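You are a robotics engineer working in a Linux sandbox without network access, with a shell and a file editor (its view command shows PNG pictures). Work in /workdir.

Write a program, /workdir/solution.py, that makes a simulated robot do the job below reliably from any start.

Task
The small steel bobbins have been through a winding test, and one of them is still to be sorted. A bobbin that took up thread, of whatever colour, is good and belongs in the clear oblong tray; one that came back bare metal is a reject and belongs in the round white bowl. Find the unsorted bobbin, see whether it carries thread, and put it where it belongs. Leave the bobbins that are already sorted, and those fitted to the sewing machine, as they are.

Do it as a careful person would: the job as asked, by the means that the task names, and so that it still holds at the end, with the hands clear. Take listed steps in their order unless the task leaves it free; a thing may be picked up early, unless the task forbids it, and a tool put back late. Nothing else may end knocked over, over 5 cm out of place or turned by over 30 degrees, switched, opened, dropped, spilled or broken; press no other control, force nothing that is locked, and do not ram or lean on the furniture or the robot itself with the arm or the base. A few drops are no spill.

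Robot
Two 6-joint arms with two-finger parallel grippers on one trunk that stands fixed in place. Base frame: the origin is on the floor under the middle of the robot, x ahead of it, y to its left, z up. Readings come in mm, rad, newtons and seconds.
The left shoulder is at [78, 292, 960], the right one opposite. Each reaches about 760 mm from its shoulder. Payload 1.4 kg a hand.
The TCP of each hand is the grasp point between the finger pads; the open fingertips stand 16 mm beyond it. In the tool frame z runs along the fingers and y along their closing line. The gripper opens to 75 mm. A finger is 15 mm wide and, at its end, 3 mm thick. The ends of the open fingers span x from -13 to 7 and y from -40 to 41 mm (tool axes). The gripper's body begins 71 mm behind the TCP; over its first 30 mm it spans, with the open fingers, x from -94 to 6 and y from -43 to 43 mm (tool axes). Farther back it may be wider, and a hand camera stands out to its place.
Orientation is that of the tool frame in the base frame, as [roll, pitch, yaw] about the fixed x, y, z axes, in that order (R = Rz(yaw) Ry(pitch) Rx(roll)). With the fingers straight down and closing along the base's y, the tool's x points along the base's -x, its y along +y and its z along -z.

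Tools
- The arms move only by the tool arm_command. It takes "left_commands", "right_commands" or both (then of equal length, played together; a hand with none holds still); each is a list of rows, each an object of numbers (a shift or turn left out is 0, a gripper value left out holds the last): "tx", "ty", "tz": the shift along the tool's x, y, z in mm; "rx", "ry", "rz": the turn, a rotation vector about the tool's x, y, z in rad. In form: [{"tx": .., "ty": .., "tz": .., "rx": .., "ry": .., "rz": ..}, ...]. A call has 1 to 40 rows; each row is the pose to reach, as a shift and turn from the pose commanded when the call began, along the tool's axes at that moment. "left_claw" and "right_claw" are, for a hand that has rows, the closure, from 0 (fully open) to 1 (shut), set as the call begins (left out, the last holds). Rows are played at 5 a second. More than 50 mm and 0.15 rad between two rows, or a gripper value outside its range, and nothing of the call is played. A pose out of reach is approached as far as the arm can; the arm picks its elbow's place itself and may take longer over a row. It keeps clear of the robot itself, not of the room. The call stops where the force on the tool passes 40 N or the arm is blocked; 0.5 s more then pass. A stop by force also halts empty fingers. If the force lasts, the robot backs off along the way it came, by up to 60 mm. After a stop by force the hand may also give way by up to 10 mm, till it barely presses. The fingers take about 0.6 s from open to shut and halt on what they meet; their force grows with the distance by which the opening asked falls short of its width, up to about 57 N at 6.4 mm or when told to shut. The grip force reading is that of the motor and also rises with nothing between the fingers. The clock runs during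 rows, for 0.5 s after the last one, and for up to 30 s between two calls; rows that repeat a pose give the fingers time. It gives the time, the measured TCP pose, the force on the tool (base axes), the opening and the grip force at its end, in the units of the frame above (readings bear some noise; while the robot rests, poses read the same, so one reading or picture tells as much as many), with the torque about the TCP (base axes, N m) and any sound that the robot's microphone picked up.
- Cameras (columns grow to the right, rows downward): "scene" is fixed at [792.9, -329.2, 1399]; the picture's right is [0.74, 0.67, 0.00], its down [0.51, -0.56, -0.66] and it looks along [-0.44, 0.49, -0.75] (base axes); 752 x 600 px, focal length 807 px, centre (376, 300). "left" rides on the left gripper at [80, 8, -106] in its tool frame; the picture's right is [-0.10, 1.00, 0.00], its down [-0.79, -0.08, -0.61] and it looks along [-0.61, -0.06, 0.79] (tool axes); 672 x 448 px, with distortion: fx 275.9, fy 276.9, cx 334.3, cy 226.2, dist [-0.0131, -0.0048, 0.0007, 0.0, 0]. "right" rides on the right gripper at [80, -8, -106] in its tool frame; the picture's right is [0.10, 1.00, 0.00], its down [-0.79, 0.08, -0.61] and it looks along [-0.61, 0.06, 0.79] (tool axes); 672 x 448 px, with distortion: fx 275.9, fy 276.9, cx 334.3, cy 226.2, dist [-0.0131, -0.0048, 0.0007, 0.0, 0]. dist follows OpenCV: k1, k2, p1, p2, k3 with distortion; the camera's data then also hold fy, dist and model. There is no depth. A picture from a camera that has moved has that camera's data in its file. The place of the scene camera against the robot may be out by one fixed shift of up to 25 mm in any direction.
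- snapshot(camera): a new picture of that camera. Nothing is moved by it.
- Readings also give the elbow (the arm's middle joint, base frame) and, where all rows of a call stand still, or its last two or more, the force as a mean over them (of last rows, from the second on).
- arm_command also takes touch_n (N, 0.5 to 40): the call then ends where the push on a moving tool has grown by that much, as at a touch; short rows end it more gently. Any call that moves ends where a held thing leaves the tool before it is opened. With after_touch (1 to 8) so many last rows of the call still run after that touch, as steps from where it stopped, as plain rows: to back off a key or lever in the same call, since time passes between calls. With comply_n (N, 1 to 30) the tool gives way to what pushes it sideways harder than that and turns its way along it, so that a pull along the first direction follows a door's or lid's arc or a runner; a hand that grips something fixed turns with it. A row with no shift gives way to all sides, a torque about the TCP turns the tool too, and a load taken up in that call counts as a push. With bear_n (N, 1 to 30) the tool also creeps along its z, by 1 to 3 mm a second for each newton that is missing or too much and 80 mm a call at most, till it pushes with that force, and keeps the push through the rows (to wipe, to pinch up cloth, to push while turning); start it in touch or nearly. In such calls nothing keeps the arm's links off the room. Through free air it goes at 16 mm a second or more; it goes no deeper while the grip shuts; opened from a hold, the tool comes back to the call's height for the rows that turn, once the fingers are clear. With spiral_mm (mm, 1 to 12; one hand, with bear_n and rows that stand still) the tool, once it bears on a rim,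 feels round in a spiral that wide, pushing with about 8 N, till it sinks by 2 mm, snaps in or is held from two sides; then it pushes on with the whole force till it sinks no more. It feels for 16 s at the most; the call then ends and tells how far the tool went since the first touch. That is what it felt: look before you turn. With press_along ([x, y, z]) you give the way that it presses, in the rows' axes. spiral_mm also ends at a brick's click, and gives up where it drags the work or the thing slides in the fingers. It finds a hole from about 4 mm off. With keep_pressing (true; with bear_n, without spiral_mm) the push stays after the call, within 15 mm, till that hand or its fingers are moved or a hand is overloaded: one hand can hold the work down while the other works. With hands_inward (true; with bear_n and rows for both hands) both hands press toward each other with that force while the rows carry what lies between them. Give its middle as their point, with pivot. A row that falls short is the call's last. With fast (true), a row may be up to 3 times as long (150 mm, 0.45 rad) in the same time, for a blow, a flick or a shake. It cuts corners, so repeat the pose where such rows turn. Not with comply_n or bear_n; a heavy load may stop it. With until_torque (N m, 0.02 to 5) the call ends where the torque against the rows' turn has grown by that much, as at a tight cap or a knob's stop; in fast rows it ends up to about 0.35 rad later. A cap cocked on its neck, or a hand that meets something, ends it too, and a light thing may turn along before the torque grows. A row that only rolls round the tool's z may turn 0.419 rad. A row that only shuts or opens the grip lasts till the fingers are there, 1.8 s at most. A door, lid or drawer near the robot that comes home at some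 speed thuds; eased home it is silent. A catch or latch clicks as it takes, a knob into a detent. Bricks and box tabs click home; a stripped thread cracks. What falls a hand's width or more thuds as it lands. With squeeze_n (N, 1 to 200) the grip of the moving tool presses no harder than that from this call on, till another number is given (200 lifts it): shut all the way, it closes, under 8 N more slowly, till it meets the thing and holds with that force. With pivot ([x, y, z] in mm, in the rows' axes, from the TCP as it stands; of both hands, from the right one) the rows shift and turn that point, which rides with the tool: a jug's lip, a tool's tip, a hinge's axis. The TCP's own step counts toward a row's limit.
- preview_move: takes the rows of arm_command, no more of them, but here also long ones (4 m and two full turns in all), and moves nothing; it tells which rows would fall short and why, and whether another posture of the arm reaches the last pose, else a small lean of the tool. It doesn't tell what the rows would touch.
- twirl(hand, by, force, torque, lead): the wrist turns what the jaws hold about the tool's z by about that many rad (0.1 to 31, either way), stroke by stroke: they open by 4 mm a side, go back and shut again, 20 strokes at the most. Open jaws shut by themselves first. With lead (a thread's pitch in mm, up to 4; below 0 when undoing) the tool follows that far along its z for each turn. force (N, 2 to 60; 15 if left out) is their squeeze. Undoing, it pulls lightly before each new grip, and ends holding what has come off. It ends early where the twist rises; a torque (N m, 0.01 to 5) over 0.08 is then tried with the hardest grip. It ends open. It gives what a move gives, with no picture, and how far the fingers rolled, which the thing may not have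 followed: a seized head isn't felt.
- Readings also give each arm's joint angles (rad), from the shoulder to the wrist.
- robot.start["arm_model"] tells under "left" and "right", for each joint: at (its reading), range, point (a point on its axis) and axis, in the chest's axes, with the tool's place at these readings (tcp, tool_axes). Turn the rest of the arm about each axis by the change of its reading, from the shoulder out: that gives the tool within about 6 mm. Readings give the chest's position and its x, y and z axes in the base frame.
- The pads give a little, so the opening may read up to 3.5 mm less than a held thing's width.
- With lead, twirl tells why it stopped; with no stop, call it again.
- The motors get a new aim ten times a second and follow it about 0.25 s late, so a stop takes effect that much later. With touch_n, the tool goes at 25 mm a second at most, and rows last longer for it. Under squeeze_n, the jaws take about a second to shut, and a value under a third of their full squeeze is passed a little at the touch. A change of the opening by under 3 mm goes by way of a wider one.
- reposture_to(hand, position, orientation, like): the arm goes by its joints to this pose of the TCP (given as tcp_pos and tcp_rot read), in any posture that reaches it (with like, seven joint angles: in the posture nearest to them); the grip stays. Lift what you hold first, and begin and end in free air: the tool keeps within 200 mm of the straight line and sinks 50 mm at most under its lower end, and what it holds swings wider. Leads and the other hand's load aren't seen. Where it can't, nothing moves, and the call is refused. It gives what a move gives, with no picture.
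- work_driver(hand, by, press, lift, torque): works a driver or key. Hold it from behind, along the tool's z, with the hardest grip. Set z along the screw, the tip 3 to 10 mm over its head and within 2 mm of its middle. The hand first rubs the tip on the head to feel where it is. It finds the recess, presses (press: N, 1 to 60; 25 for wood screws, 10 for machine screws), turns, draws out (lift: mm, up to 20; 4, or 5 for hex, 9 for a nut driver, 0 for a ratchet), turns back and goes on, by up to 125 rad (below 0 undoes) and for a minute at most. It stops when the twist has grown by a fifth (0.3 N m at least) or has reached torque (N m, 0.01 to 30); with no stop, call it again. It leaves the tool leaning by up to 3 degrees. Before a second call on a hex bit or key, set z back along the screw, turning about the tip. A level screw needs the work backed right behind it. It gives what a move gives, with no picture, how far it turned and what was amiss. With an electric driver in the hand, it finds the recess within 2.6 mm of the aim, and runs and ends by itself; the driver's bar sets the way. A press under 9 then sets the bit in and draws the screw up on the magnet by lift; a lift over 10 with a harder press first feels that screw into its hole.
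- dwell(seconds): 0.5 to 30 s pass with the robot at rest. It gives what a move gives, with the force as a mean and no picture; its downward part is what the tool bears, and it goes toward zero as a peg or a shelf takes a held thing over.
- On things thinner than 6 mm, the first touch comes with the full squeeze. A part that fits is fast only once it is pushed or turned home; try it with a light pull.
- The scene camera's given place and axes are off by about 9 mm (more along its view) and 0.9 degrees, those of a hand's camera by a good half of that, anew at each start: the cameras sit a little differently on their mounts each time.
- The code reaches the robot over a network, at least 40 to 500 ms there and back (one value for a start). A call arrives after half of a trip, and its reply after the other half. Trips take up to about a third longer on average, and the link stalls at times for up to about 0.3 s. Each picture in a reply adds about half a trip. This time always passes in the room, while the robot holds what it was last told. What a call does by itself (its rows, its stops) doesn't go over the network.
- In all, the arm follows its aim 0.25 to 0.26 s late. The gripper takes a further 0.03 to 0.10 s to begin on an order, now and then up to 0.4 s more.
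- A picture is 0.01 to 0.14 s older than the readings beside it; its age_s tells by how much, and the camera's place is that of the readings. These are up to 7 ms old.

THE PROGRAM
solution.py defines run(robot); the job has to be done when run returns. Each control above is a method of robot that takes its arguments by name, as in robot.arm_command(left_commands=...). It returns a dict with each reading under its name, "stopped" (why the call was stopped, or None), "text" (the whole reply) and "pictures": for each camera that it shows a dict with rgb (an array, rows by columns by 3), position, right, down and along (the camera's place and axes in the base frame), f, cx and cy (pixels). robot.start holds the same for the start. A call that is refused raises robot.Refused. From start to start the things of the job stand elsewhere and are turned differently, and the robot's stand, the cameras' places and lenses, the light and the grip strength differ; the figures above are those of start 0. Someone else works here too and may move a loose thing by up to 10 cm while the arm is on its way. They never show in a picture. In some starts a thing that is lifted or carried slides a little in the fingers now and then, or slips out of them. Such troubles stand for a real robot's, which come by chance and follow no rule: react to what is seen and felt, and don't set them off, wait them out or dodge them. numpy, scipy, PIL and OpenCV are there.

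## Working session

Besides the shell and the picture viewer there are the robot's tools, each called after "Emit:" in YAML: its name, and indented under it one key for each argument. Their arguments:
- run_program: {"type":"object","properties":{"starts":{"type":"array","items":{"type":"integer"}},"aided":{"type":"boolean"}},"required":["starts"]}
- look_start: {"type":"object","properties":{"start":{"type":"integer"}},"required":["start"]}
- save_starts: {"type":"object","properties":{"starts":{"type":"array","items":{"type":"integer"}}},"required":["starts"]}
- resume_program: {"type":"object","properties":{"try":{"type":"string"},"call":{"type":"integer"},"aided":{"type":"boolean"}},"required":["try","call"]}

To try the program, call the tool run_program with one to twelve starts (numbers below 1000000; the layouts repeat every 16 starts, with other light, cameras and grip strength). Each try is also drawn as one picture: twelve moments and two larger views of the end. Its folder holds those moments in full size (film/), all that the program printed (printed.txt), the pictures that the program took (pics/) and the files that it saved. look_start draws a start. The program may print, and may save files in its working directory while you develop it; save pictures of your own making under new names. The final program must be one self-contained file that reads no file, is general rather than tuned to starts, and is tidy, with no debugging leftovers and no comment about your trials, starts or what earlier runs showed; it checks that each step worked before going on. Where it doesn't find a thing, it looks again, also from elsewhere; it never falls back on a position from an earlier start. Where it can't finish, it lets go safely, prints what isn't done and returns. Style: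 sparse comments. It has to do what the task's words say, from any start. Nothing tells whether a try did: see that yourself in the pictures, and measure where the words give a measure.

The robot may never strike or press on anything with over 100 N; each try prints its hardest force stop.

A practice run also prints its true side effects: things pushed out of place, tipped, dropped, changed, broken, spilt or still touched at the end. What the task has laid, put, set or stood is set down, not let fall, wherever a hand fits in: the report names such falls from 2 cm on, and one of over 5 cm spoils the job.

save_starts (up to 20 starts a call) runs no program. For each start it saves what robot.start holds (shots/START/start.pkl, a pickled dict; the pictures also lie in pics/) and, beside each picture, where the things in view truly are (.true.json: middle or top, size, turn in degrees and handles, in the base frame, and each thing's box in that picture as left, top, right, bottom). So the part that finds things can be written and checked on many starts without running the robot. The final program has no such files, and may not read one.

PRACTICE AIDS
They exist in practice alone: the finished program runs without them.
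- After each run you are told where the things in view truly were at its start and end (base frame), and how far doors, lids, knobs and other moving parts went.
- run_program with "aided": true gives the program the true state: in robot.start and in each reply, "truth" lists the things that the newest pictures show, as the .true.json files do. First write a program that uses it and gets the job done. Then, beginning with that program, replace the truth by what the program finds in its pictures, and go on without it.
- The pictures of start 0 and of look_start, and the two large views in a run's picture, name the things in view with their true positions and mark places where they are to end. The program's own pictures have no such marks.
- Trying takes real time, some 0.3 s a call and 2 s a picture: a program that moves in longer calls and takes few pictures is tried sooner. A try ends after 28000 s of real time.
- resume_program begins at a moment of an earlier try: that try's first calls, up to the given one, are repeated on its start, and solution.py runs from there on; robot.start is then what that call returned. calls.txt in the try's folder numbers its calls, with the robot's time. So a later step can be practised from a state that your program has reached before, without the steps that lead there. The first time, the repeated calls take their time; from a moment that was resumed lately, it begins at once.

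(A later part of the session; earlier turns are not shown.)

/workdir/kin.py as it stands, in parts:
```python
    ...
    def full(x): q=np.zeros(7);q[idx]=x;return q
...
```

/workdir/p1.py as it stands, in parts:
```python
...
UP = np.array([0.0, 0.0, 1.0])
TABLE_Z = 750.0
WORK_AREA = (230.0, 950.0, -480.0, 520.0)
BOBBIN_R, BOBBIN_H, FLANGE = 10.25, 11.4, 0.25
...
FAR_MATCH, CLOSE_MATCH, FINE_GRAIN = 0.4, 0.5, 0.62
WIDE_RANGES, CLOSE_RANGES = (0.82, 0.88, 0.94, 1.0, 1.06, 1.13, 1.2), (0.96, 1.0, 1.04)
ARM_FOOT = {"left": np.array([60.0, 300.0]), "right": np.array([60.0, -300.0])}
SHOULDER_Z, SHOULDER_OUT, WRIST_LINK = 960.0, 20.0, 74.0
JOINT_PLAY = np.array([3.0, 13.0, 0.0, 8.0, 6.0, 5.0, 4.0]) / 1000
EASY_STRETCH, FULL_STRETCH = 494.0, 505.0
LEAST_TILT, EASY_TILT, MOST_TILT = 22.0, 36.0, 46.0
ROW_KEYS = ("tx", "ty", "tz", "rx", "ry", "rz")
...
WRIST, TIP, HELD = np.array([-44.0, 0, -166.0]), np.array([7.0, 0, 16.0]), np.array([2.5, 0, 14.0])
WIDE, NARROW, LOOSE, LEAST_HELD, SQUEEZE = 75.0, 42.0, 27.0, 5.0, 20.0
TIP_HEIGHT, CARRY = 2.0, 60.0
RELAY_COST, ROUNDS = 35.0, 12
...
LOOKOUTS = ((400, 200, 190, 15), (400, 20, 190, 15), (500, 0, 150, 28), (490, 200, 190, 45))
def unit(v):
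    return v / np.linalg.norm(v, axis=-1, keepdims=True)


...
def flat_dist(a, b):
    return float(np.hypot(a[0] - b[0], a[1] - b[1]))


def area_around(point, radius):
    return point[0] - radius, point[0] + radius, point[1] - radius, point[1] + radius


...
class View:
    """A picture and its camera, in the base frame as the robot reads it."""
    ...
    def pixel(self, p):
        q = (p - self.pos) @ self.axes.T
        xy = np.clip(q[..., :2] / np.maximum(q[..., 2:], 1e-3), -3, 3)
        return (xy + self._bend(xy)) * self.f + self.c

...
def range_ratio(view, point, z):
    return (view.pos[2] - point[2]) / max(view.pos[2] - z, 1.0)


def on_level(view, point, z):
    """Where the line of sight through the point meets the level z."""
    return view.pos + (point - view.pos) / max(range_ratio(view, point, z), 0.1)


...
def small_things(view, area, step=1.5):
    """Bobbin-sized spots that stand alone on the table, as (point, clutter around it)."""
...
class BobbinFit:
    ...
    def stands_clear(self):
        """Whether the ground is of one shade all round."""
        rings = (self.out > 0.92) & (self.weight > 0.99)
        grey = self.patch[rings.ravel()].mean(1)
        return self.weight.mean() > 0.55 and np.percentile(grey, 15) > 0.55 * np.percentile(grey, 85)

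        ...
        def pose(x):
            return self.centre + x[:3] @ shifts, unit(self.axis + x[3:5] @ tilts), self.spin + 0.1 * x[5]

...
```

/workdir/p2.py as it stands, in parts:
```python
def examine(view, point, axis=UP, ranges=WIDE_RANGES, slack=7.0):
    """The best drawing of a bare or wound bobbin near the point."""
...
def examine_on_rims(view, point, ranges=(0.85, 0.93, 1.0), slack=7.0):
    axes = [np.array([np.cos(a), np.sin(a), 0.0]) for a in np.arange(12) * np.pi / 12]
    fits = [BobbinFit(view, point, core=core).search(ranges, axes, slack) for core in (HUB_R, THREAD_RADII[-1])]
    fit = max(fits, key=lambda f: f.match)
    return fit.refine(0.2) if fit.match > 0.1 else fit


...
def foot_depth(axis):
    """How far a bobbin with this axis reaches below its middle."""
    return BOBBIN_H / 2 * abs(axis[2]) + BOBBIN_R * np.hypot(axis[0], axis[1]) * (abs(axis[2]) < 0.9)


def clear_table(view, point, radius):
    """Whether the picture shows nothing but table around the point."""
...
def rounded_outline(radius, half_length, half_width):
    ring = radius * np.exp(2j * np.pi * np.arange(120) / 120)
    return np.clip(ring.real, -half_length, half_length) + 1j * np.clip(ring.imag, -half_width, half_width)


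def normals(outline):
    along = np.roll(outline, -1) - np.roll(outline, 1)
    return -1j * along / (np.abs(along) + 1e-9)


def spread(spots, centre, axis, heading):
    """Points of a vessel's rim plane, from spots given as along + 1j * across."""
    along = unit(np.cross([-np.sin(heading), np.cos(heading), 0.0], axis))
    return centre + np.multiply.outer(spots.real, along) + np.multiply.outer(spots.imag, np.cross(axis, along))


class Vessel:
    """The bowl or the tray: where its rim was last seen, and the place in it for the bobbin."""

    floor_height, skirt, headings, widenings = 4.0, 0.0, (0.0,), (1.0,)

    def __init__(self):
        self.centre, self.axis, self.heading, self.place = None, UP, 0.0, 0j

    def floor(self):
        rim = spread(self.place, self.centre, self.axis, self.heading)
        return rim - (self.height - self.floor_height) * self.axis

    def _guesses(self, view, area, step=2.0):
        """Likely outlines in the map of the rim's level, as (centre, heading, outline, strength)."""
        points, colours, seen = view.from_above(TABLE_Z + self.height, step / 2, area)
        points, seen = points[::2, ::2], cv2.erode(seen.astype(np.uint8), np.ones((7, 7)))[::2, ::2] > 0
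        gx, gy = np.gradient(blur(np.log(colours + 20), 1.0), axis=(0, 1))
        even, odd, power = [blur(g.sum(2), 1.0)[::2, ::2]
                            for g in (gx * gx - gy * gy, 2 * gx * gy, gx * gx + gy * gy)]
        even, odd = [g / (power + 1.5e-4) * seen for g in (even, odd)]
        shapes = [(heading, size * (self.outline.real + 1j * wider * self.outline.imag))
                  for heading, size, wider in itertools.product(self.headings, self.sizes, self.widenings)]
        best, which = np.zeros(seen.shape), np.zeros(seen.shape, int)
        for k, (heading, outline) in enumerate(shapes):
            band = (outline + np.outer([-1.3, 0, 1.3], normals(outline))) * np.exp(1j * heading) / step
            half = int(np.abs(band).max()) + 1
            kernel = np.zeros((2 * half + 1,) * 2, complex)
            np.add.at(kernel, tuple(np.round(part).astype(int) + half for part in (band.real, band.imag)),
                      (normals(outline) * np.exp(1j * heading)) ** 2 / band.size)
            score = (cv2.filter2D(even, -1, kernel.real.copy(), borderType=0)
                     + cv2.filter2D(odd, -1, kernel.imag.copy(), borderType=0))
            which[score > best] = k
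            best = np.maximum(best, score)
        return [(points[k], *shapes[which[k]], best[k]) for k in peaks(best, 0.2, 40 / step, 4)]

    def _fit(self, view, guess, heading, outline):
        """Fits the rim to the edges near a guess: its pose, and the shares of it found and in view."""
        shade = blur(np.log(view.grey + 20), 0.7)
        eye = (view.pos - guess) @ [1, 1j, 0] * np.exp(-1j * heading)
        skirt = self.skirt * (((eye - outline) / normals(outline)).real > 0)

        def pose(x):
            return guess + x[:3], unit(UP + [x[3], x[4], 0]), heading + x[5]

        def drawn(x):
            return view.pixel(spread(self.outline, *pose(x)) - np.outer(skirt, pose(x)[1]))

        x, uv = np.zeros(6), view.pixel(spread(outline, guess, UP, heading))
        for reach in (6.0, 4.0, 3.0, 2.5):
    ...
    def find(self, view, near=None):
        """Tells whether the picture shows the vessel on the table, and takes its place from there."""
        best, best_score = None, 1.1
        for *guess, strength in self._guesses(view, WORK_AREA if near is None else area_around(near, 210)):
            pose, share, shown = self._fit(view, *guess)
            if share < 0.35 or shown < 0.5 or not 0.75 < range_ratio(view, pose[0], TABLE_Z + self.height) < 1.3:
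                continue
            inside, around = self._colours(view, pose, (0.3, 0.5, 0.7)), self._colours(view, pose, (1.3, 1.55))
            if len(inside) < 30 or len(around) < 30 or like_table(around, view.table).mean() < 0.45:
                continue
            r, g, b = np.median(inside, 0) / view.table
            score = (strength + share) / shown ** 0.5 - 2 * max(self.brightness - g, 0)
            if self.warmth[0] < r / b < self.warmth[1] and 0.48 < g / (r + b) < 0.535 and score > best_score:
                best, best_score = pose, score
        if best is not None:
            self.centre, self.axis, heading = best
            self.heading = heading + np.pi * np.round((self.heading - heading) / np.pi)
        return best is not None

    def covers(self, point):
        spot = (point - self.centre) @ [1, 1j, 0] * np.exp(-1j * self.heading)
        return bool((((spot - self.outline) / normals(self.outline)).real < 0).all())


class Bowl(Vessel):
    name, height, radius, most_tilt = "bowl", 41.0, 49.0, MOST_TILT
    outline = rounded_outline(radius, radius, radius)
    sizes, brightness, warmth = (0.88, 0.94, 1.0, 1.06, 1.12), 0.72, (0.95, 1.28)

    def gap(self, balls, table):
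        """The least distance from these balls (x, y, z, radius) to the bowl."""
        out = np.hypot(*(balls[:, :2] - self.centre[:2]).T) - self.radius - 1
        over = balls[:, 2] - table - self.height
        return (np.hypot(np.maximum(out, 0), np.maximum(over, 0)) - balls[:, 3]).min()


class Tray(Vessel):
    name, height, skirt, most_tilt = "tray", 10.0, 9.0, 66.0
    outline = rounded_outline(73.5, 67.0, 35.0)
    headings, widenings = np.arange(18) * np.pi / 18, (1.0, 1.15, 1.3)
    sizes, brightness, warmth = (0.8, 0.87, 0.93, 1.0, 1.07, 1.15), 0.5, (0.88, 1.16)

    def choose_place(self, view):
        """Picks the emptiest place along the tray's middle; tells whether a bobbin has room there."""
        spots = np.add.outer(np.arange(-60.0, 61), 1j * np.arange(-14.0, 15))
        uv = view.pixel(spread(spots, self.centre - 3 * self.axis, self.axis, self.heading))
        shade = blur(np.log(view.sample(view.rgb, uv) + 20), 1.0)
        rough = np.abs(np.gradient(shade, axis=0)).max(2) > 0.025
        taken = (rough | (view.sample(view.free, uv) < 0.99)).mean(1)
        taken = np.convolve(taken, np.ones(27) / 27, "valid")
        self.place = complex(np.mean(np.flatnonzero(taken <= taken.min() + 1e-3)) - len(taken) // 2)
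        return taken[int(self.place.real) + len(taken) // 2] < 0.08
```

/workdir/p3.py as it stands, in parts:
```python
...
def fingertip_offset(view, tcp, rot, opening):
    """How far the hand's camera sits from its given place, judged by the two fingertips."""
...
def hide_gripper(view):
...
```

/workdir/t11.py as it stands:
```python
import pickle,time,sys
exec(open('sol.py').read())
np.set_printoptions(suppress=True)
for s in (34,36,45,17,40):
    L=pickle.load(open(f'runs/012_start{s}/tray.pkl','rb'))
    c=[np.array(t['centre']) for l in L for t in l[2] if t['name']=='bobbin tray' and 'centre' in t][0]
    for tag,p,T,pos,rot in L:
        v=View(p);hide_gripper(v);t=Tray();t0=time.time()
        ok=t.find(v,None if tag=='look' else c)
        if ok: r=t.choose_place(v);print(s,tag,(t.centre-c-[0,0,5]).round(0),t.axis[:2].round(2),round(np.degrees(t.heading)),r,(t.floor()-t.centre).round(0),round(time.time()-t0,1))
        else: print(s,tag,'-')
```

View /workdir/v/t.png

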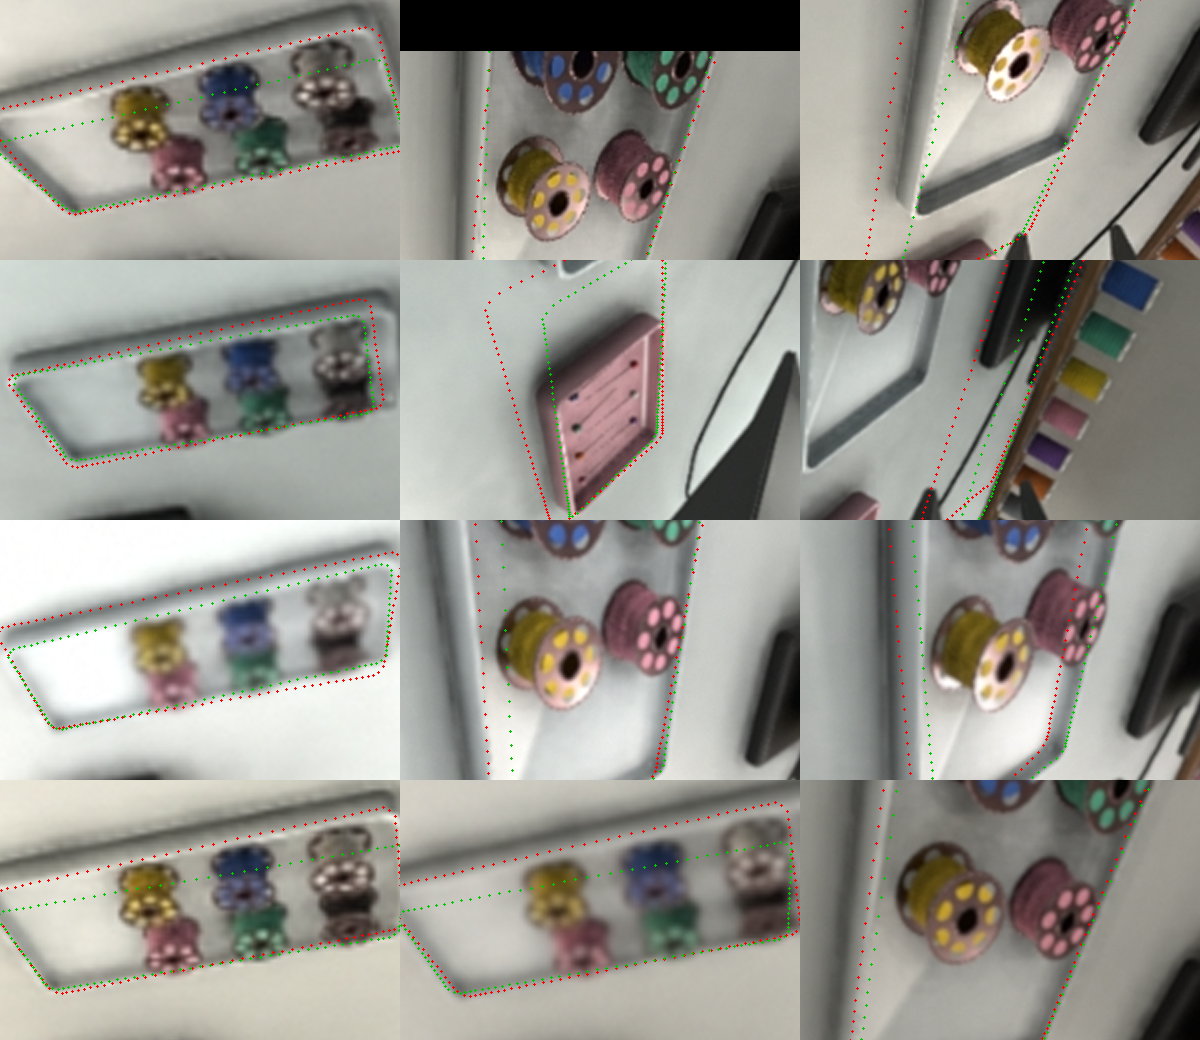

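```bash
cd /workdir; export OMP_NUM_THREADS=1 OPENBLAS_NUM_THREADS=1; python3 - <<'E'
s=open('p2.py').read()
s=s.replace('''    floor_height, skirt, headings, widenings = 4.0, 0.0, (0.0,), (1.0,)
''','''    floor_height = 4.0
''')
s=s.replace('''    def _guesses(self, view, area, step=2.0):
        """Likely outlines in the map of the rim's level, as (centre, heading, outline, strength)."""
''','''    def _guesses(self, view, area):
        """Likely outlines in the map of the rim's level, as (centre, heading, outline, strength)."""
        step = self.map_step
''')
s=s.replace("band = (outline + np.outer([-1.3, 0, 1.3], normals(outline))) * np.exp(1j * heading) / step","band = (outline / step + np.outer([-0.65, 0, 0.65], normals(outline))) * np.exp(1j * heading)")
s=s.replace('''        eye = (view.pos - guess) @ [1, 1j, 0] * np.exp(-1j * heading)
        skirt = self.skirt * (((eye - outline) / normals(outline)).real > 0)
''','')
s=s.replace("view.pixel(spread(self.outline, *pose(x)) - np.outer(skirt, pose(x)[1]))","view.pixel(spread(self.outline, *pose(x)))")
s=s.replace("best, best_score = None, 1.1","best, best_score = None, self.least_score")
s=s.replace("0.75 < range_ratio(view, pose[0], TABLE_Z + self.height) < 1.3","0.75 < range_ratio(view, pose[0], TABLE_Z + self.height) < 1.35")
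s=s.replace('''            r, g, b = np.median(inside, 0) / view.table
            score = (strength + share) / shown ** 0.5 - 2 * max(self.brightness - g, 0)
''','''            r, g, b = np.percentile(inside, self.floor_rank, 0) / view.table
            score = (strength + share) / shown ** 0.5 - 2 * max(0.72 - g, 0)
''')
s=s.replace('''    sizes, brightness, warmth = (0.88, 0.94, 1.0, 1.06, 1.12), 0.72, (0.95, 1.28)
''','''    map_step, headings, sizes, widenings = 2.0, (0.0,), (0.88, 0.94, 1.0, 1.06, 1.12), (1.0,)
    least_score, floor_rank, warmth = 1.1, 50, (0.95, 1.28)
''')
s=s.replace('''    name, height, skirt, most_tilt = "tray", 10.0, 9.0, 66.0
    outline = rounded_outline(73.5, 67.0, 35.0)
    headings, widenings = np.arange(18) * np.pi / 18, (1.0, 1.15, 1.3)
    sizes, brightness, warmth = (0.8, 0.87, 0.93, 1.0, 1.07, 1.15), 0.5, (0.88, 1.16)
''','''    name, height, most_tilt = "tray", 10.0, 66.0
    outline = rounded_outline(73.5, 66.5, 35.0)
    map_step, headings = 3.0, np.arange(24) * np.pi / 24
    sizes, widenings = (0.8, 0.87, 0.93, 1.0, 1.07, 1.15), (0.86, 1.0, 1.15)
    least_score, floor_rank, warmth = 1.3, 85, (0.88, 1.16)
''')
open('p2.py','w').write(s)
E
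cat > p4.py <<'E'
def stance(side, point, tilt, yaw=0.0, roll=0.0):
    """Tool axes with the fingers leaning away from the arm's foot."""
    heading = np.degrees(np.arctan2(*(point[:2] - ARM_FOOT[side])[::-1])) + yaw
    lean = Rotation.from_euler("ZY", [heading, -tilt], degrees=True).as_matrix()
    return lean @ np.diag([-1.0, 1.0, -1.0]) @ Rotation.from_euler("z", roll, degrees=True).as_matrix()


def stretch(side, tcp, rot):
    """The distance that upper arm and forearm have to span."""
    wrist = tcp + rot @ WRIST
    out = np.r_[unit(wrist[:2] - ARM_FOOT[side]), 0.0]
    along = unit((rot[:, 2] @ out) * out + rot[2, 2] * UP)
    return np.linalg.norm(wrist - WRIST_LINK * along - np.r_[ARM_FOOT[side], SHOULDER_Z] - SHOULDER_OUT * out)


def hand_balls(tcp, rot, opening):
    """Balls (x, y, z, radius) that cover the fingers, the body and, last, the camera."""
    g = opening / 2
    half = [(2, g + 1, 11, 5), (-4, g + 3, -3, 10), (-6, g + 7, -22, 13), (-28, g + 7, -22, 11),
            (-5, g + 15, -46, 15), (-45, g + 15, -48, 15), (-84, g + 12, -52, 13), (-5, 35, -78, 14),
            (-84, 35, -78, 14)]
    balls = np.array(half + [(x, -y, z, r) for x, y, z, r in half] + [(30, 0, -120, 16), (86, 0, -112, 24)])
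    return np.c_[tcp + balls[:, :3] @ rot.T, balls[:, 3]]


def ahead_of(rot):
    return unit(np.cross(rot[:, 1], UP))


def grasp_tcp(centre, axis, rot):
    """The TCP that puts the pads round this bobbin."""
    return centre - 3.0 * ahead_of(rot) + (TIP_HEIGHT - foot_depth(axis)) * UP - rot @ TIP


def plan_grasp(side, centre, axis, bowl, liked_tilt):
    """The easiest (cost, axes) with which this hand gets at the bobbin, or None."""
    plans, table = [], centre[2] - foot_depth(axis)
    for tilt, yaw in itertools.product(np.arange(5.0, MOST_TILT + 1), range(-60, 61, 15)):
        rot = stance(side, centre, tilt, yaw)
        tcp = grasp_tcp(centre, axis, rot)
        span, balls = stretch(side, tcp, rot), hand_balls(tcp, rot, NARROW)
        gap = bowl.gap(balls, table)
        if span > FULL_STRETCH or gap < 3:
            continue
        hidden = bowl.gap(np.c_[np.linspace(balls[-1, :3], centre, 12), np.full(12, 8)], table) < 0
        cost = (abs(tilt - liked_tilt) + 0.3 * abs(yaw) + 3 * max(tilt - EASY_TILT, 0)
                + 1.5 * max(span - EASY_STRETCH, 0) + 2 * max(25 - gap, 0) + 25 * hidden)
        if abs(axis[2]) < 0.7:
            skew = np.degrees(np.arcsin(min(abs(rot[:, 1] @ axis), 1.0)))
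            cost += 1.5 * min(skew + 4, 90 - skew)
        plans.append((cost, rot))
    return min(plans, key=lambda plan: plan[0], default=None)


def plan_release(side, point, middle=None, least_tilt=LEAST_TILT):
    """The most upright (tilt, axes) that reaches the point.

    Far out the hand rolls its camera off the table, to the side from which it faces the given middle.
    """
    foot = np.r_[ARM_FOOT[side], 0.0]
    turn = 1.0 if middle is None else np.copysign(1.0, np.cross(middle - foot, point - foot)[2])
    for tilt in np.arange(max(least_tilt, LEAST_TILT), 90):
        rot = stance(side, point, tilt, roll=turn * tilt * (tilt > MOST_TILT))
        limit = EASY_STRETCH if tilt < MOST_TILT else FULL_STRETCH - 3
        if all(stretch(side, np.r_[point[:2], TABLE_Z + h] - rot @ HELD, rot) < limit for h in (10, 70)):
            break
    return tilt, rot


def twist(start, end):
    """The shift and turn, in base axes, from one (position, axes) to another."""
    return np.r_[end[0] - start[0], Rotation.from_matrix(end[1] @ start[1].T).as_rotvec()]


def twisted(pose, way):
    return pose[0] + way[:3], Rotation.from_rotvec(way[3:]).as_matrix() @ pose[1]


class Setback(Exception):
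    """A step did not work; the job goes on from a fresh look."""


class Hopeless(Exception):
    """The job cannot be finished."""


class Arm:
    def __init__(self, robot, side):
        self.robot, self.side = robot, side
        self.camera_offsets, self.load = [], None
        self._read(robot.start)
        self.command, self.attitude = (self.pos, self.rot), self.rot

    def _read(self, reply):
        self.pos = np.array(reply[self.side + "_tcp_pos"], float)
        self.rot = Rotation.from_euler("xyz", reply[self.side + "_tcp_rot"]).as_matrix()
        self.joints = np.array(reply[self.side + "_joint angles"], float)
        self.opening = float(reply[self.side + "_opening"])

    def _jacobian(self):
        model = self.robot.start["arm_model"][self.side]
        turn, shift, lines = np.eye(3), np.zeros(3), []
        for point, axis, angle in zip(model["point"], np.array(model["axis"]), self.joints - model["at"]):
            lines.append((turn @ point + shift, turn @ axis))
            step = Rotation.from_rotvec(angle * axis).as_matrix()
            turn, shift = turn @ step, shift + turn @ (point - step @ point)
        tcp = turn @ model["tcp"] + shift
        return np.array([np.r_[np.cross(axis, tcp - point), axis] for point, axis in lines]).T

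    def _lead(self, way):
        """How far the command has to run ahead, as each joint trails it by its play."""
        jacobian = self._jacobian()
        turns = np.linalg.lstsq(jacobian, way, rcond=None)[0]
        return jacobian @ (JOINT_PLAY * np.clip(turns / 0.003, -1, 1))

    def move(self, pos, rot=None, stride=30.0, opening=None, rest=1, may_touch=False, **options):
        """Goes in a straight line; tells whether it got there."""
        self.attitude = self.attitude if rot is None else rot
        start, goal = (self.pos, self.rot), (np.array(pos, float), self.attitude)
        way = twist(start, goal)
        count = np.clip(np.ceil(max(np.linalg.norm(way[:3]) / stride, np.linalg.norm(way[3:]) / 0.08)), 1, 34)
        t = np.linspace(0, 1, int(count) + 1)
        shares = np.r_[t - 0.45 * np.sin(2 * np.pi * t) / (2 * np.pi), np.ones(rest)]
        path = [twisted(start, step) for step in np.outer(shares, way) + self._lead(way)]
        rows = [(twist(self.command, pose).reshape(2, 3) @ self.command[1]).ravel() for pose in path]
        options[self.side + "_commands"] = [dict(zip(ROW_KEYS, row.tolist())) for row in rows]
        if opening is not None:
            options[self.side + "_claw"] = 1 - opening / WIDE
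        try:
            reply = self.robot.arm_command(**options)
        except self.robot.Refused as refusal:
            self.command = start
            raise Setback(f"a move was refused ({refusal})") from refusal
        self._read(reply)
        miss = twist(goal, (self.pos, self.rot))
        arrived = not reply["stopped"] and "out of reach" not in reply["text"] and np.linalg.norm(miss[:3]) < 30
        # A miss in free air is put down to the command, so that the next move makes up for it.
        self.command = twisted(path[-1], 0.5 * miss * (not may_touch)) if arrived else (self.pos, self.rot)
        if self.load is not None and self.opening < LEAST_HELD:
            self.load = None
            raise Setback("the bobbin slipped out")
        return arrived

    def go(self, pos, rot=None, **options):
        if not self.move(pos, rot, **options):
            raise Setback(f"the {self.side} hand did not get there")

    def settle(self, pos, within, tries=3):
        for _ in range(tries):
            self.go(pos, stride=15.0)
            if np.linalg.norm(pos - self.pos) < within:
                break

    def grip(self, opening, **options):
        self.move(self.pos, self.rot, opening=opening, rest=3, may_touch=True, **options)

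    def within_reach(self, tcp, rot, limit=FULL_STRETCH):
        inward = np.r_[unit(ARM_FOOT[self.side] - tcp[:2]), 0.0]
        steps = (tcp + k * inward for k in range(0, 300, 3))
        return next((p for p in steps if stretch(self.side, p, rot) < limit), tcp)

    def rise(self, height):
        """Goes straight up till the TCP is about that high over the table."""
        if self.pos[2] < TABLE_Z + height - 10:
            self.move(self.within_reach(np.r_[self.pos[:2], TABLE_Z + height], self.attitude), stride=14.0)

    def park(self):
        target = np.r_[ARM_FOOT[self.side] * [1, 1.2] + [210, 0], 970.0]
        if np.linalg.norm(self.pos - target) > 40:
            self.rise(130)
            self.move(target, stance(self.side, target, 5))

    def tilt(self):
        return np.degrees(np.arccos(-self.attitude[2, 2]))

    def look(self, pic=None):
        view = View(pic or self.robot.snapshot(camera=self.side)["pictures"][self.side])
        if self.opening > WIDE - 5:
            offset = fingertip_offset(view, self.pos, self.rot, self.opening)
            if offset is not None:
                self.camera_offsets.append(offset)
        if self.camera_offsets:
            view.pos = view.pos + self.rot @ np.median(self.camera_offsets, 0)
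        hide_gripper(view)
        return view

    def over(self, floor, rot, height=0.0):
        """The TCP with which the held bobbin is that high above the point."""
        centre, axis = self.load
        return floor + (foot_depth(rot @ axis) + height) * UP - rot @ centre

    def set_down(self, floor):
        """Lowers the held bobbin until the floor takes it, and lets go."""
        self.settle(self.over(floor, self.attitude, 8.0), within=3.0, tries=2)
        goal, stalls = self.over(floor, self.attitude), 0
        for _ in range(12):
            before = self.pos[2]
            self.go(np.r_[goal[:2], before - 3.5 - 1.5 * stalls], may_touch=True)
            stalls = stalls + 1 if before - self.pos[2] < 1.0 else 0
            height = self.pos[2] - goal[2]
            if stalls > (height > 2.0) + (height > 6.0) or height < -18:
                break
        if height > 15:
            raise Setback("something is in the way below the hand")
        self.load = None
        self.grip(LOOSE)
        self.rise(self.pos[2] - TABLE_Z + 70)


E
cat > p5.py <<'E'
class Job:
    def __init__(self, robot):
        self.robot = robot
        self.arms = [Arm(robot, side) for side in ARM_FOOT]
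        self.bowl, self.tray, self.goal = Bowl(), Tray(), None
        self.bowl_seen_by, self.origin = None, None
        self.doubted = []

    def scene(self):
        return View(self.robot.snapshot(camera="scene")["pictures"]["scene"])

    def other(self, arm):
        return next(a for a in self.arms if a is not arm)

    def lookouts(self, arms=None):
        """Ever more pictures of the table, from the hands and at last from the fixed camera."""
        for arm in arms or sorted(self.arms, key=lambda a: -a.pos[0]):
            self.other(arm).park()
            for x, y, height, tilt in LOOKOUTS:
                point = np.array([x, y * np.sign(ARM_FOOT[arm.side][1]), TABLE_Z + height])
                arm.rise(130)
                arm.move(point, stance(arm.side, point, tilt))
                yield arm.look()
            arm.park()
        yield self.scene()

    def seek(self, vessel, views, arms=None):
        if not any(vessel.find(view) for view in itertools.chain(views, self.lookouts(arms))):
            raise Hopeless(f"the {vessel.name} was not found")

    def loose_bobbin(self, view, near=None, least=FAR_MATCH):
        """The likeliest bobbin in the picture that stands alone on the table, or None."""
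        best, best_score = None, 0.0
        for point, clutter in small_things(view, WORK_AREA if near is None else area_around(near, 190)):
            if min(flat_dist(point, foot) for foot in ARM_FOOT.values()) > 760:
                continue
            fit = examine(view, point)
            if fit.match < 0.6 and clutter < 0.2 and fit.stands_clear():
                fit = max(fit, examine_on_rims(view, point), key=lambda f: f.match)
            match = fit.match - 0.25 * sum(flat_dist(point, p) < 25 for p in self.doubted)
            if match > least and fit.stands_clear() and match - clutter > best_score:
                bowl = Bowl()
                if not (bowl.find(view, point) and bowl.covers(on_level(view, point, bowl.floor()[2]))):
                    best, best_score = fit, match - clutter
            if best_score > 0.65:
                break
        return best

    def seek_bobbin(self, views):
        for view in views:
            fit = self.loose_bobbin(view)
            if fit:
                return on_level(view, fit.centre, TABLE_Z + foot_depth(fit.axis)), fit.axis
        return None

    def reaches(self, arm, vessel):
        """Whether this is the hand to set the bobbin down in the vessel."""
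        own, others = [plan_release(a.side, vessel.floor())[0] for a in (arm, self.other(arm))]
        return own <= EASY_TILT + 3 or own <= min(others, vessel.most_tilt)

    def choose(self, centre, axis):
        """The arm and tool axes for the grasp, if possible of a hand that also reaches the vessel."""
        vessel, options = self.goal or self.bowl, []
        for arm in self.arms:
            direct, tilt = self.reaches(arm, vessel), plan_release(arm.side, vessel.floor())[0]
            plan = plan_grasp(arm.side, centre, axis, self.bowl, min(tilt, EASY_TILT) if direct else LEAST_TILT)
            if plan:
                options.append((plan[0] + (0.3 * tilt if direct else RELAY_COST), arm, plan[1]))
        if not options:
            raise Setback("no hand gets at the bobbin")
        return min(options, key=lambda option: option[0])[1:]

    def survey(self, arm, vessel, height=70.0):
        """A picture from above the vessel that shows it, or None."""
        tilt = min(plan_release(arm.side, vessel.floor())[0], MOST_TILT)
        rot = stance(arm.side, vessel.floor(), tilt)
        self.other(arm).park()
        arm.rise(100)
        above = np.r_[vessel.floor()[:2], TABLE_Z + self.bowl.height + height]
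        arm.go(arm.within_reach(above, rot, EASY_STRETCH), rot, opening=WIDE)
        view = arm.look()
        return view if vessel.find(view, vessel.centre) else None

    def home_in(self, centre, axis):
        """Brings a hand above the bobbin, and follows it if it has been moved."""
        for _ in range(5):
            arm, rot = self.choose(centre, axis)
            self.other(arm).park()
            arm.rise(100)
            above = np.r_[grasp_tcp(centre, axis, rot)[:2], TABLE_Z + 120]
            arm.go(arm.within_reach(above, rot), rot, opening=WIDE)
            view = arm.look()
            fit = self.loose_bobbin(view, centre, CLOSE_MATCH)
            if fit is None:
                raise Setback("no bobbin under the hand")
            was, centre, axis = centre, fit.centre, fit.axis
            if self.bowl.find(view, self.bowl.centre):
                self.bowl_seen_by = arm
            elif self.bowl_seen_by is not arm and flat_dist(self.bowl.centre, centre) < 230:
                self.bowl_seen_by = arm
                self.survey(arm, self.bowl)
                continue
            best, rot = self.choose(centre, axis)
            if best is arm and flat_dist(was, centre) < 45:
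                return arm, rot, fit
        raise Setback("the bobbin does not stay put")

    @staticmethod
    def track(arm, last):
        fit = examine(arm.look(), last.centre, last.axis, CLOSE_RANGES, 9.0)
        if fit.match < CLOSE_MATCH or np.linalg.norm(fit.centre - last.centre) > 16:
            raise Setback("the bobbin is no longer where it was")
        return fit

    def approach(self, centre, axis):
        """Lowers an open hand to just above the bobbin; gives the arm and two close looks."""
        self.doubted.append(centre)
        arm, rot, fit = self.home_in(centre, axis)
        self.doubted.pop()
        arm.go(grasp_tcp(fit.centre, fit.axis, rot) + 55 * UP, rot)
        upper = self.track(arm, fit)
        arm.grip(NARROW)
        arm.settle(grasp_tcp(upper.centre, upper.axis, arm.attitude) + 20 * UP, within=4.0)
        return arm, [upper, self.track(arm, upper)]

    def judge(self, arm, fits):
        """Settles where the bobbin belongs; tells whether the hand may go on to grasp it."""
        evidence = sum(map(thread_evidence, fits))
        if abs(evidence) < 0.2:
            raise Setback("it is not plain whether the bobbin carries thread")
        if evidence < 0:
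            self.goal = self.bowl
        elif self.goal is not self.tray:
            arm.rise(120)
            self.prepare_tray(fits[-1].centre)
            return False
        return True

    def prepare_tray(self, bobbin):
        self.seek(self.tray, [self.scene()])
        arm = min(self.arms, key=lambda a: flat_dist(ARM_FOOT[a.side], self.tray.centre))
        view = self.survey(arm, self.tray, 130) or self.survey(arm, self.tray, 170)
        if view is None or not self.tray.choose_place(view):
            raise Setback("no free place shows in the tray")
        if self.tray.covers(bobbin):
            self.doubted += [bobbin] * 3
            raise Setback("that bobbin is sorted already")
        if not self.reaches(arm, self.tray):
            raise Hopeless("the bobbin carries thread, but the tray is out of reach")
        self.goal = self.tray

    def grasp(self, arm, fit):
        for _ in range(3):
            arm.go(grasp_tcp(fit.centre, fit.axis, arm.attitude), stride=8.0, may_touch=True)
            fit = self.track(arm, fit)
            miss = grasp_tcp(fit.centre, fit.axis, arm.rot) - arm.pos
            if abs(miss @ ahead_of(arm.rot)) < 2.5 and abs(miss @ arm.rot[:, 1]) < 5 and miss[2] > -2.5:
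                break
            if miss[2] > 0:
                arm.go(arm.pos + miss + 8 * UP)
        else:
            raise Setback("the fingers do not come round the bobbin")
        self.origin = fit.centre - foot_depth(fit.axis) * UP
        load = (fit.centre - arm.pos) @ arm.rot * [1, 0, 1], fit.axis @ arm.rot
        arm.grip(0.0, squeeze_n=SQUEEZE)
        if not LEAST_HELD < arm.opening < 2 * BOBBIN_R + 4:
            raise Setback("the fingers missed the bobbin")
        arm.load = load
        arm.go(arm.within_reach(arm.over(self.origin, arm.attitude, CARRY), arm.attitude), stride=12.0)

    def relay(self, arm):
        """Sets the bobbin down on a free spot between the arms, for the other hand to take."""
        bowl = self.bowl.centre
        spots = [np.array([x, y, self.origin[2]]) for x in (460, 490, 520) for y in range(-60, 91, 30)]
        spots = [s for s in spots if flat_dist(s, bowl) > 125]
        spots.sort(key=lambda s: flat_dist(s, arm.pos) + 3 * max(170 - flat_dist(s, bowl), 0) + 3 * abs(s[1]))
        least_tilt = arm.tilt() - 8
        for spot in spots[:6]:
            rot = plan_release(arm.side, spot, least_tilt=least_tilt)[1]
            arm.go(arm.over(spot, rot, CARRY), rot, stride=20.0)
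            view = arm.look()
            self.bowl.find(view, self.bowl.centre)
            room = self.bowl.gap(hand_balls(arm.over(spot, rot), rot, NARROW), spot[2]) > 15
            if room and clear_table(view, spot, 28):
                arm.set_down(spot)
                return
        raise Setback("no free spot between the arms")

    def deliver(self, arm):
        """Sets the bobbin down in its vessel; tells whether this hand reached it."""
        vessel, least_tilt, close = self.goal, arm.tilt() - 8, False
        for _ in range(6):
            if not self.reaches(arm, vessel):
                if not self.reaches(self.other(arm), vessel):
                    raise Hopeless(f"the {vessel.name} is out of reach")
                return False
            floor = vessel.floor()
            rot = plan_release(arm.side, floor, vessel.centre, least_tilt)[1]
            if close:
                arm.go(arm.over(floor, rot, self.bowl.height + 3), rot, stride=20.0)
            else:
                arm.rise(CARRY + 15)
                arm.go(arm.over(np.r_[floor[:2], self.origin[2]], rot, CARRY), rot, stride=20.0)
            if not vessel.find(arm.look(), vessel.centre):
                self.seek(vessel, [self.scene()], [arm])
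                close = False
                continue
            shift = flat_dist(floor, vessel.floor())
            if close and shift < 10:
                if vessel is self.tray and self.bowl.gap(hand_balls(arm.pos, rot, LOOSE), floor[2] + 40) < 5:
                    raise Hopeless("the bowl bars the way to the tray")
                arm.set_down(vessel.floor())
                return True
            close = shift < 40
        raise Setback(f"the {vessel.name} does not stay put")

    def arrived(self, arm):
        """Looks into the vessel for the bobbin."""
        vessel = self.goal
        if not self.reaches(arm, vessel):
            arm = self.other(arm)
        for height in (60, 90, 45):
            view = self.survey(arm, vessel, height)
            if view:
                point = vessel.floor() + BOBBIN_H / 2 * vessel.axis
                if (examine(view, point, vessel.axis, CLOSE_RANGES, 16.0).match > FAR_MATCH
                        or examine_on_rims(view, point + 5 * UP, (1.0,), 16.0).match > FAR_MATCH):
                    return True
        return False

    def attempt(self, views):
        """One pass from looking to letting go; tells whether the bobbin is where it belongs."""
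        bobbin = self.seek_bobbin(views)
        if bobbin is None and self.origin is not None and self.arrived(self.lowest()):
            return True
        bobbin = bobbin or self.seek_bobbin(self.lookouts())
        if bobbin is None:
            if not self.doubted:
                raise Hopeless("the unsorted bobbin was not found")
            self.doubted = []
            return False
        arm, fits = self.approach(*bobbin)
        if self.origin is None and not self.judge(arm, fits):
            return False
        self.grasp(arm, fits[-1])
        if self.deliver(arm):
            return self.arrived(arm)
        self.relay(arm)
        return False

    def lowest(self):
        return min(self.arms, key=lambda a: a.pos[2])

    def fresh_views(self):
        arm = self.lowest()
        arm.rise(120)
        yield arm.look()
        yield self.scene()

    def let_go(self):
        """Puts a held bobbin back where it was taken from, and lifts the open hands off the table."""
        for arm in self.arms:
            for _ in range(3):
                try:
                    if arm.load is not None:
                        rot = plan_release(arm.side, self.origin)[1]
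                        arm.rise(CARRY + 15)
                        arm.go(arm.over(self.origin, rot, CARRY), rot, stride=20.0)
                        arm.set_down(self.origin)
                    if arm.opening < LOOSE - 3:
                        arm.grip(LOOSE)
                    arm.rise(120)
                    break
                except Setback as setback:
                    print("While letting go:", setback)

    def work(self):
        pictures = self.robot.start["pictures"]
        views = [View(pictures["scene"])] + [arm.look(pictures[arm.side]) for arm in self.arms]
        self.seek(self.bowl, views)
        for _ in range(ROUNDS):
            try:
                if self.attempt(views):
                    return
            except Setback as setback:
                print("Looking again:", setback)
                self.let_go()
            views = self.fresh_views()
        raise Hopeless("the bobbin could not be put away")


def run(robot):
    job = Job(robot)
    try:
        job.work()
        print(f"Done: the bobbin is in the {job.goal.name}.")
    except (Hopeless, Setback) as problem:
        print("Not done:", problem)
        job.let_go()
    for arm in job.arms:
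        try:
            arm.park()
        except Setback as setback:
            print(f"The {arm.side} hand is not parked:", setback)
E
cat > dbg.py <<'E'


import pickle, time
_run = run
class Proxy:
    def __init__(s, robot):
        s._r = robot; s.start = robot.start; s.Refused = robot.Refused; s.n = 0
    def snapshot(s, camera):
        r = s._r.snapshot(camera=camera); s.n += 1
        print(f"  #{s.n} snap {camera}")
        return r
    def arm_command(s, **k):
        r = s._r.arm_command(**k); s.n += 1
        h = 'left' if 'left_commands' in k else 'right'
        extra = [f"{a}: {r[a]}" for a in r if not a.startswith(('left_', 'right_', 'chest', 'left joints', 'right joints')) and a not in ('text', 't', 'stopped', 'pictures', 'truth')]
        print(f"  #{s.n} {h[0]} t{r['t']} pos{r[h+'_tcp_pos']} F{r[h+'_force']} o{r[h+'_opening']}", r['stopped'] or '', *extra, r['text'][:200] if 'out of reach' in r['text'] else '', end='')
        return r
    def __getattr__(s, a): return getattr(s._r, a)
def _look(f):
    def g(*a, **k):
        r = f(*a, **k)
        if r is not None: print("   fit", f.__name__, r.centre.round(1), r.axis.round(3), round(r.match, 2), r.core)
        return r
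    return g
Job.track = staticmethod(_look(Job.track)); Job.loose_bobbin = _look(Job.loose_bobbin)
_mv = Arm.move
def _move(s, pos, *a, **k):
    try: return _mv(s, pos, *a, **k)
    finally: print(" err", (s.pos - pos).round(1), "tilt", round(s.tilt()))
Arm.move = _move
_fd = Vessel.find
def _find(s, *a, **k):
    r = _fd(s, *a, **k)
    print("   find", s.name, *((s.centre.round(1), s.axis[:2].round(2), s.floor().round(1)) if r else ('-',)))
    return r
Vessel.find = _find
_te = thread_evidence
def thread_evidence(fit):
    e = _te(fit); print("   evidence", round(e, 2)); return e
def _say(cls, name):
    f = getattr(cls, name)
    def g(*a, **k):
        print(">", name); return f(*a, **k)
    setattr(cls, name, g)
for _n in ("grasp", "deliver", "relay", "arrived", "let_go", "prepare_tray"): _say(Job, _n)
_say(Arm, "set_down")
def run(robot):
    import io, contextlib, traceback
    buf = io.StringIO()
    with contextlib.redirect_stdout(buf):
        try: _run(Proxy(robot))
        except Exception: print("CRASH", traceback.format_exc())
    open("full.txt", "w").write(buf.getvalue())
    print(" | ".join(l for l in buf.getvalue().splitlines() if l.startswith(("Look", "Done", "Not", "CRASH", "The ", "While"))))
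E
cat > mk.sh <<'E'
cat p1.py p2.py p3.py p4.py p5.py > sol.py; cat sol.py dbg.py $@ > solution.py; python3 -m pyflakes sol.py 2>&1 | head -5
E
sh mk.sh; python3 t11.py | grep look
```

```text
python3.13: No module named pyflakes
34 look [ 19.  17. -41.] [ 0.04 -0.08] -88 True [  1. -44. -10.] 8.4
34 look [-11.  19. -19.] [-0.05 -0.04] -87 True [  3. -46.  -8.] 8.9
34 look [-14.  17. -19.] [-0.04 -0.04] -85 True [  4. -47.  -8.] 9.4
36 look -
36 look [ -3.   2. -10.] [-0.1  -0.03] 90 True [  0. -45.  -7.] 8.9
36 look [ 27.  -5. -26.] [-0.02 -0.03] 89 True [ -1. -44.  -7.] 8.1
45 look -
45 look -
45 look [19. -4.  6.] [-0.17 -0.05] -81 True [  8. -43.  -7.] 10.2
17 look -
17 look [ 15.  -5. -52.] [-0.09 -0.01] 87 True [ -2. -44.  -6.] 9.1
17 look [ 14.  -8. -58.] [-0.09  0.  ] 87 True [ -2. -45.  -6.] 10.0
40 look -
40 look [-1. -1. -1.] [-0.12 -0.  ] 90 True [  0. -45.  -6.] 8.2
40 look [0. 0. 1.] [-0.12  0.01] 89 True [  0. -47.  -6.] 9.8
```

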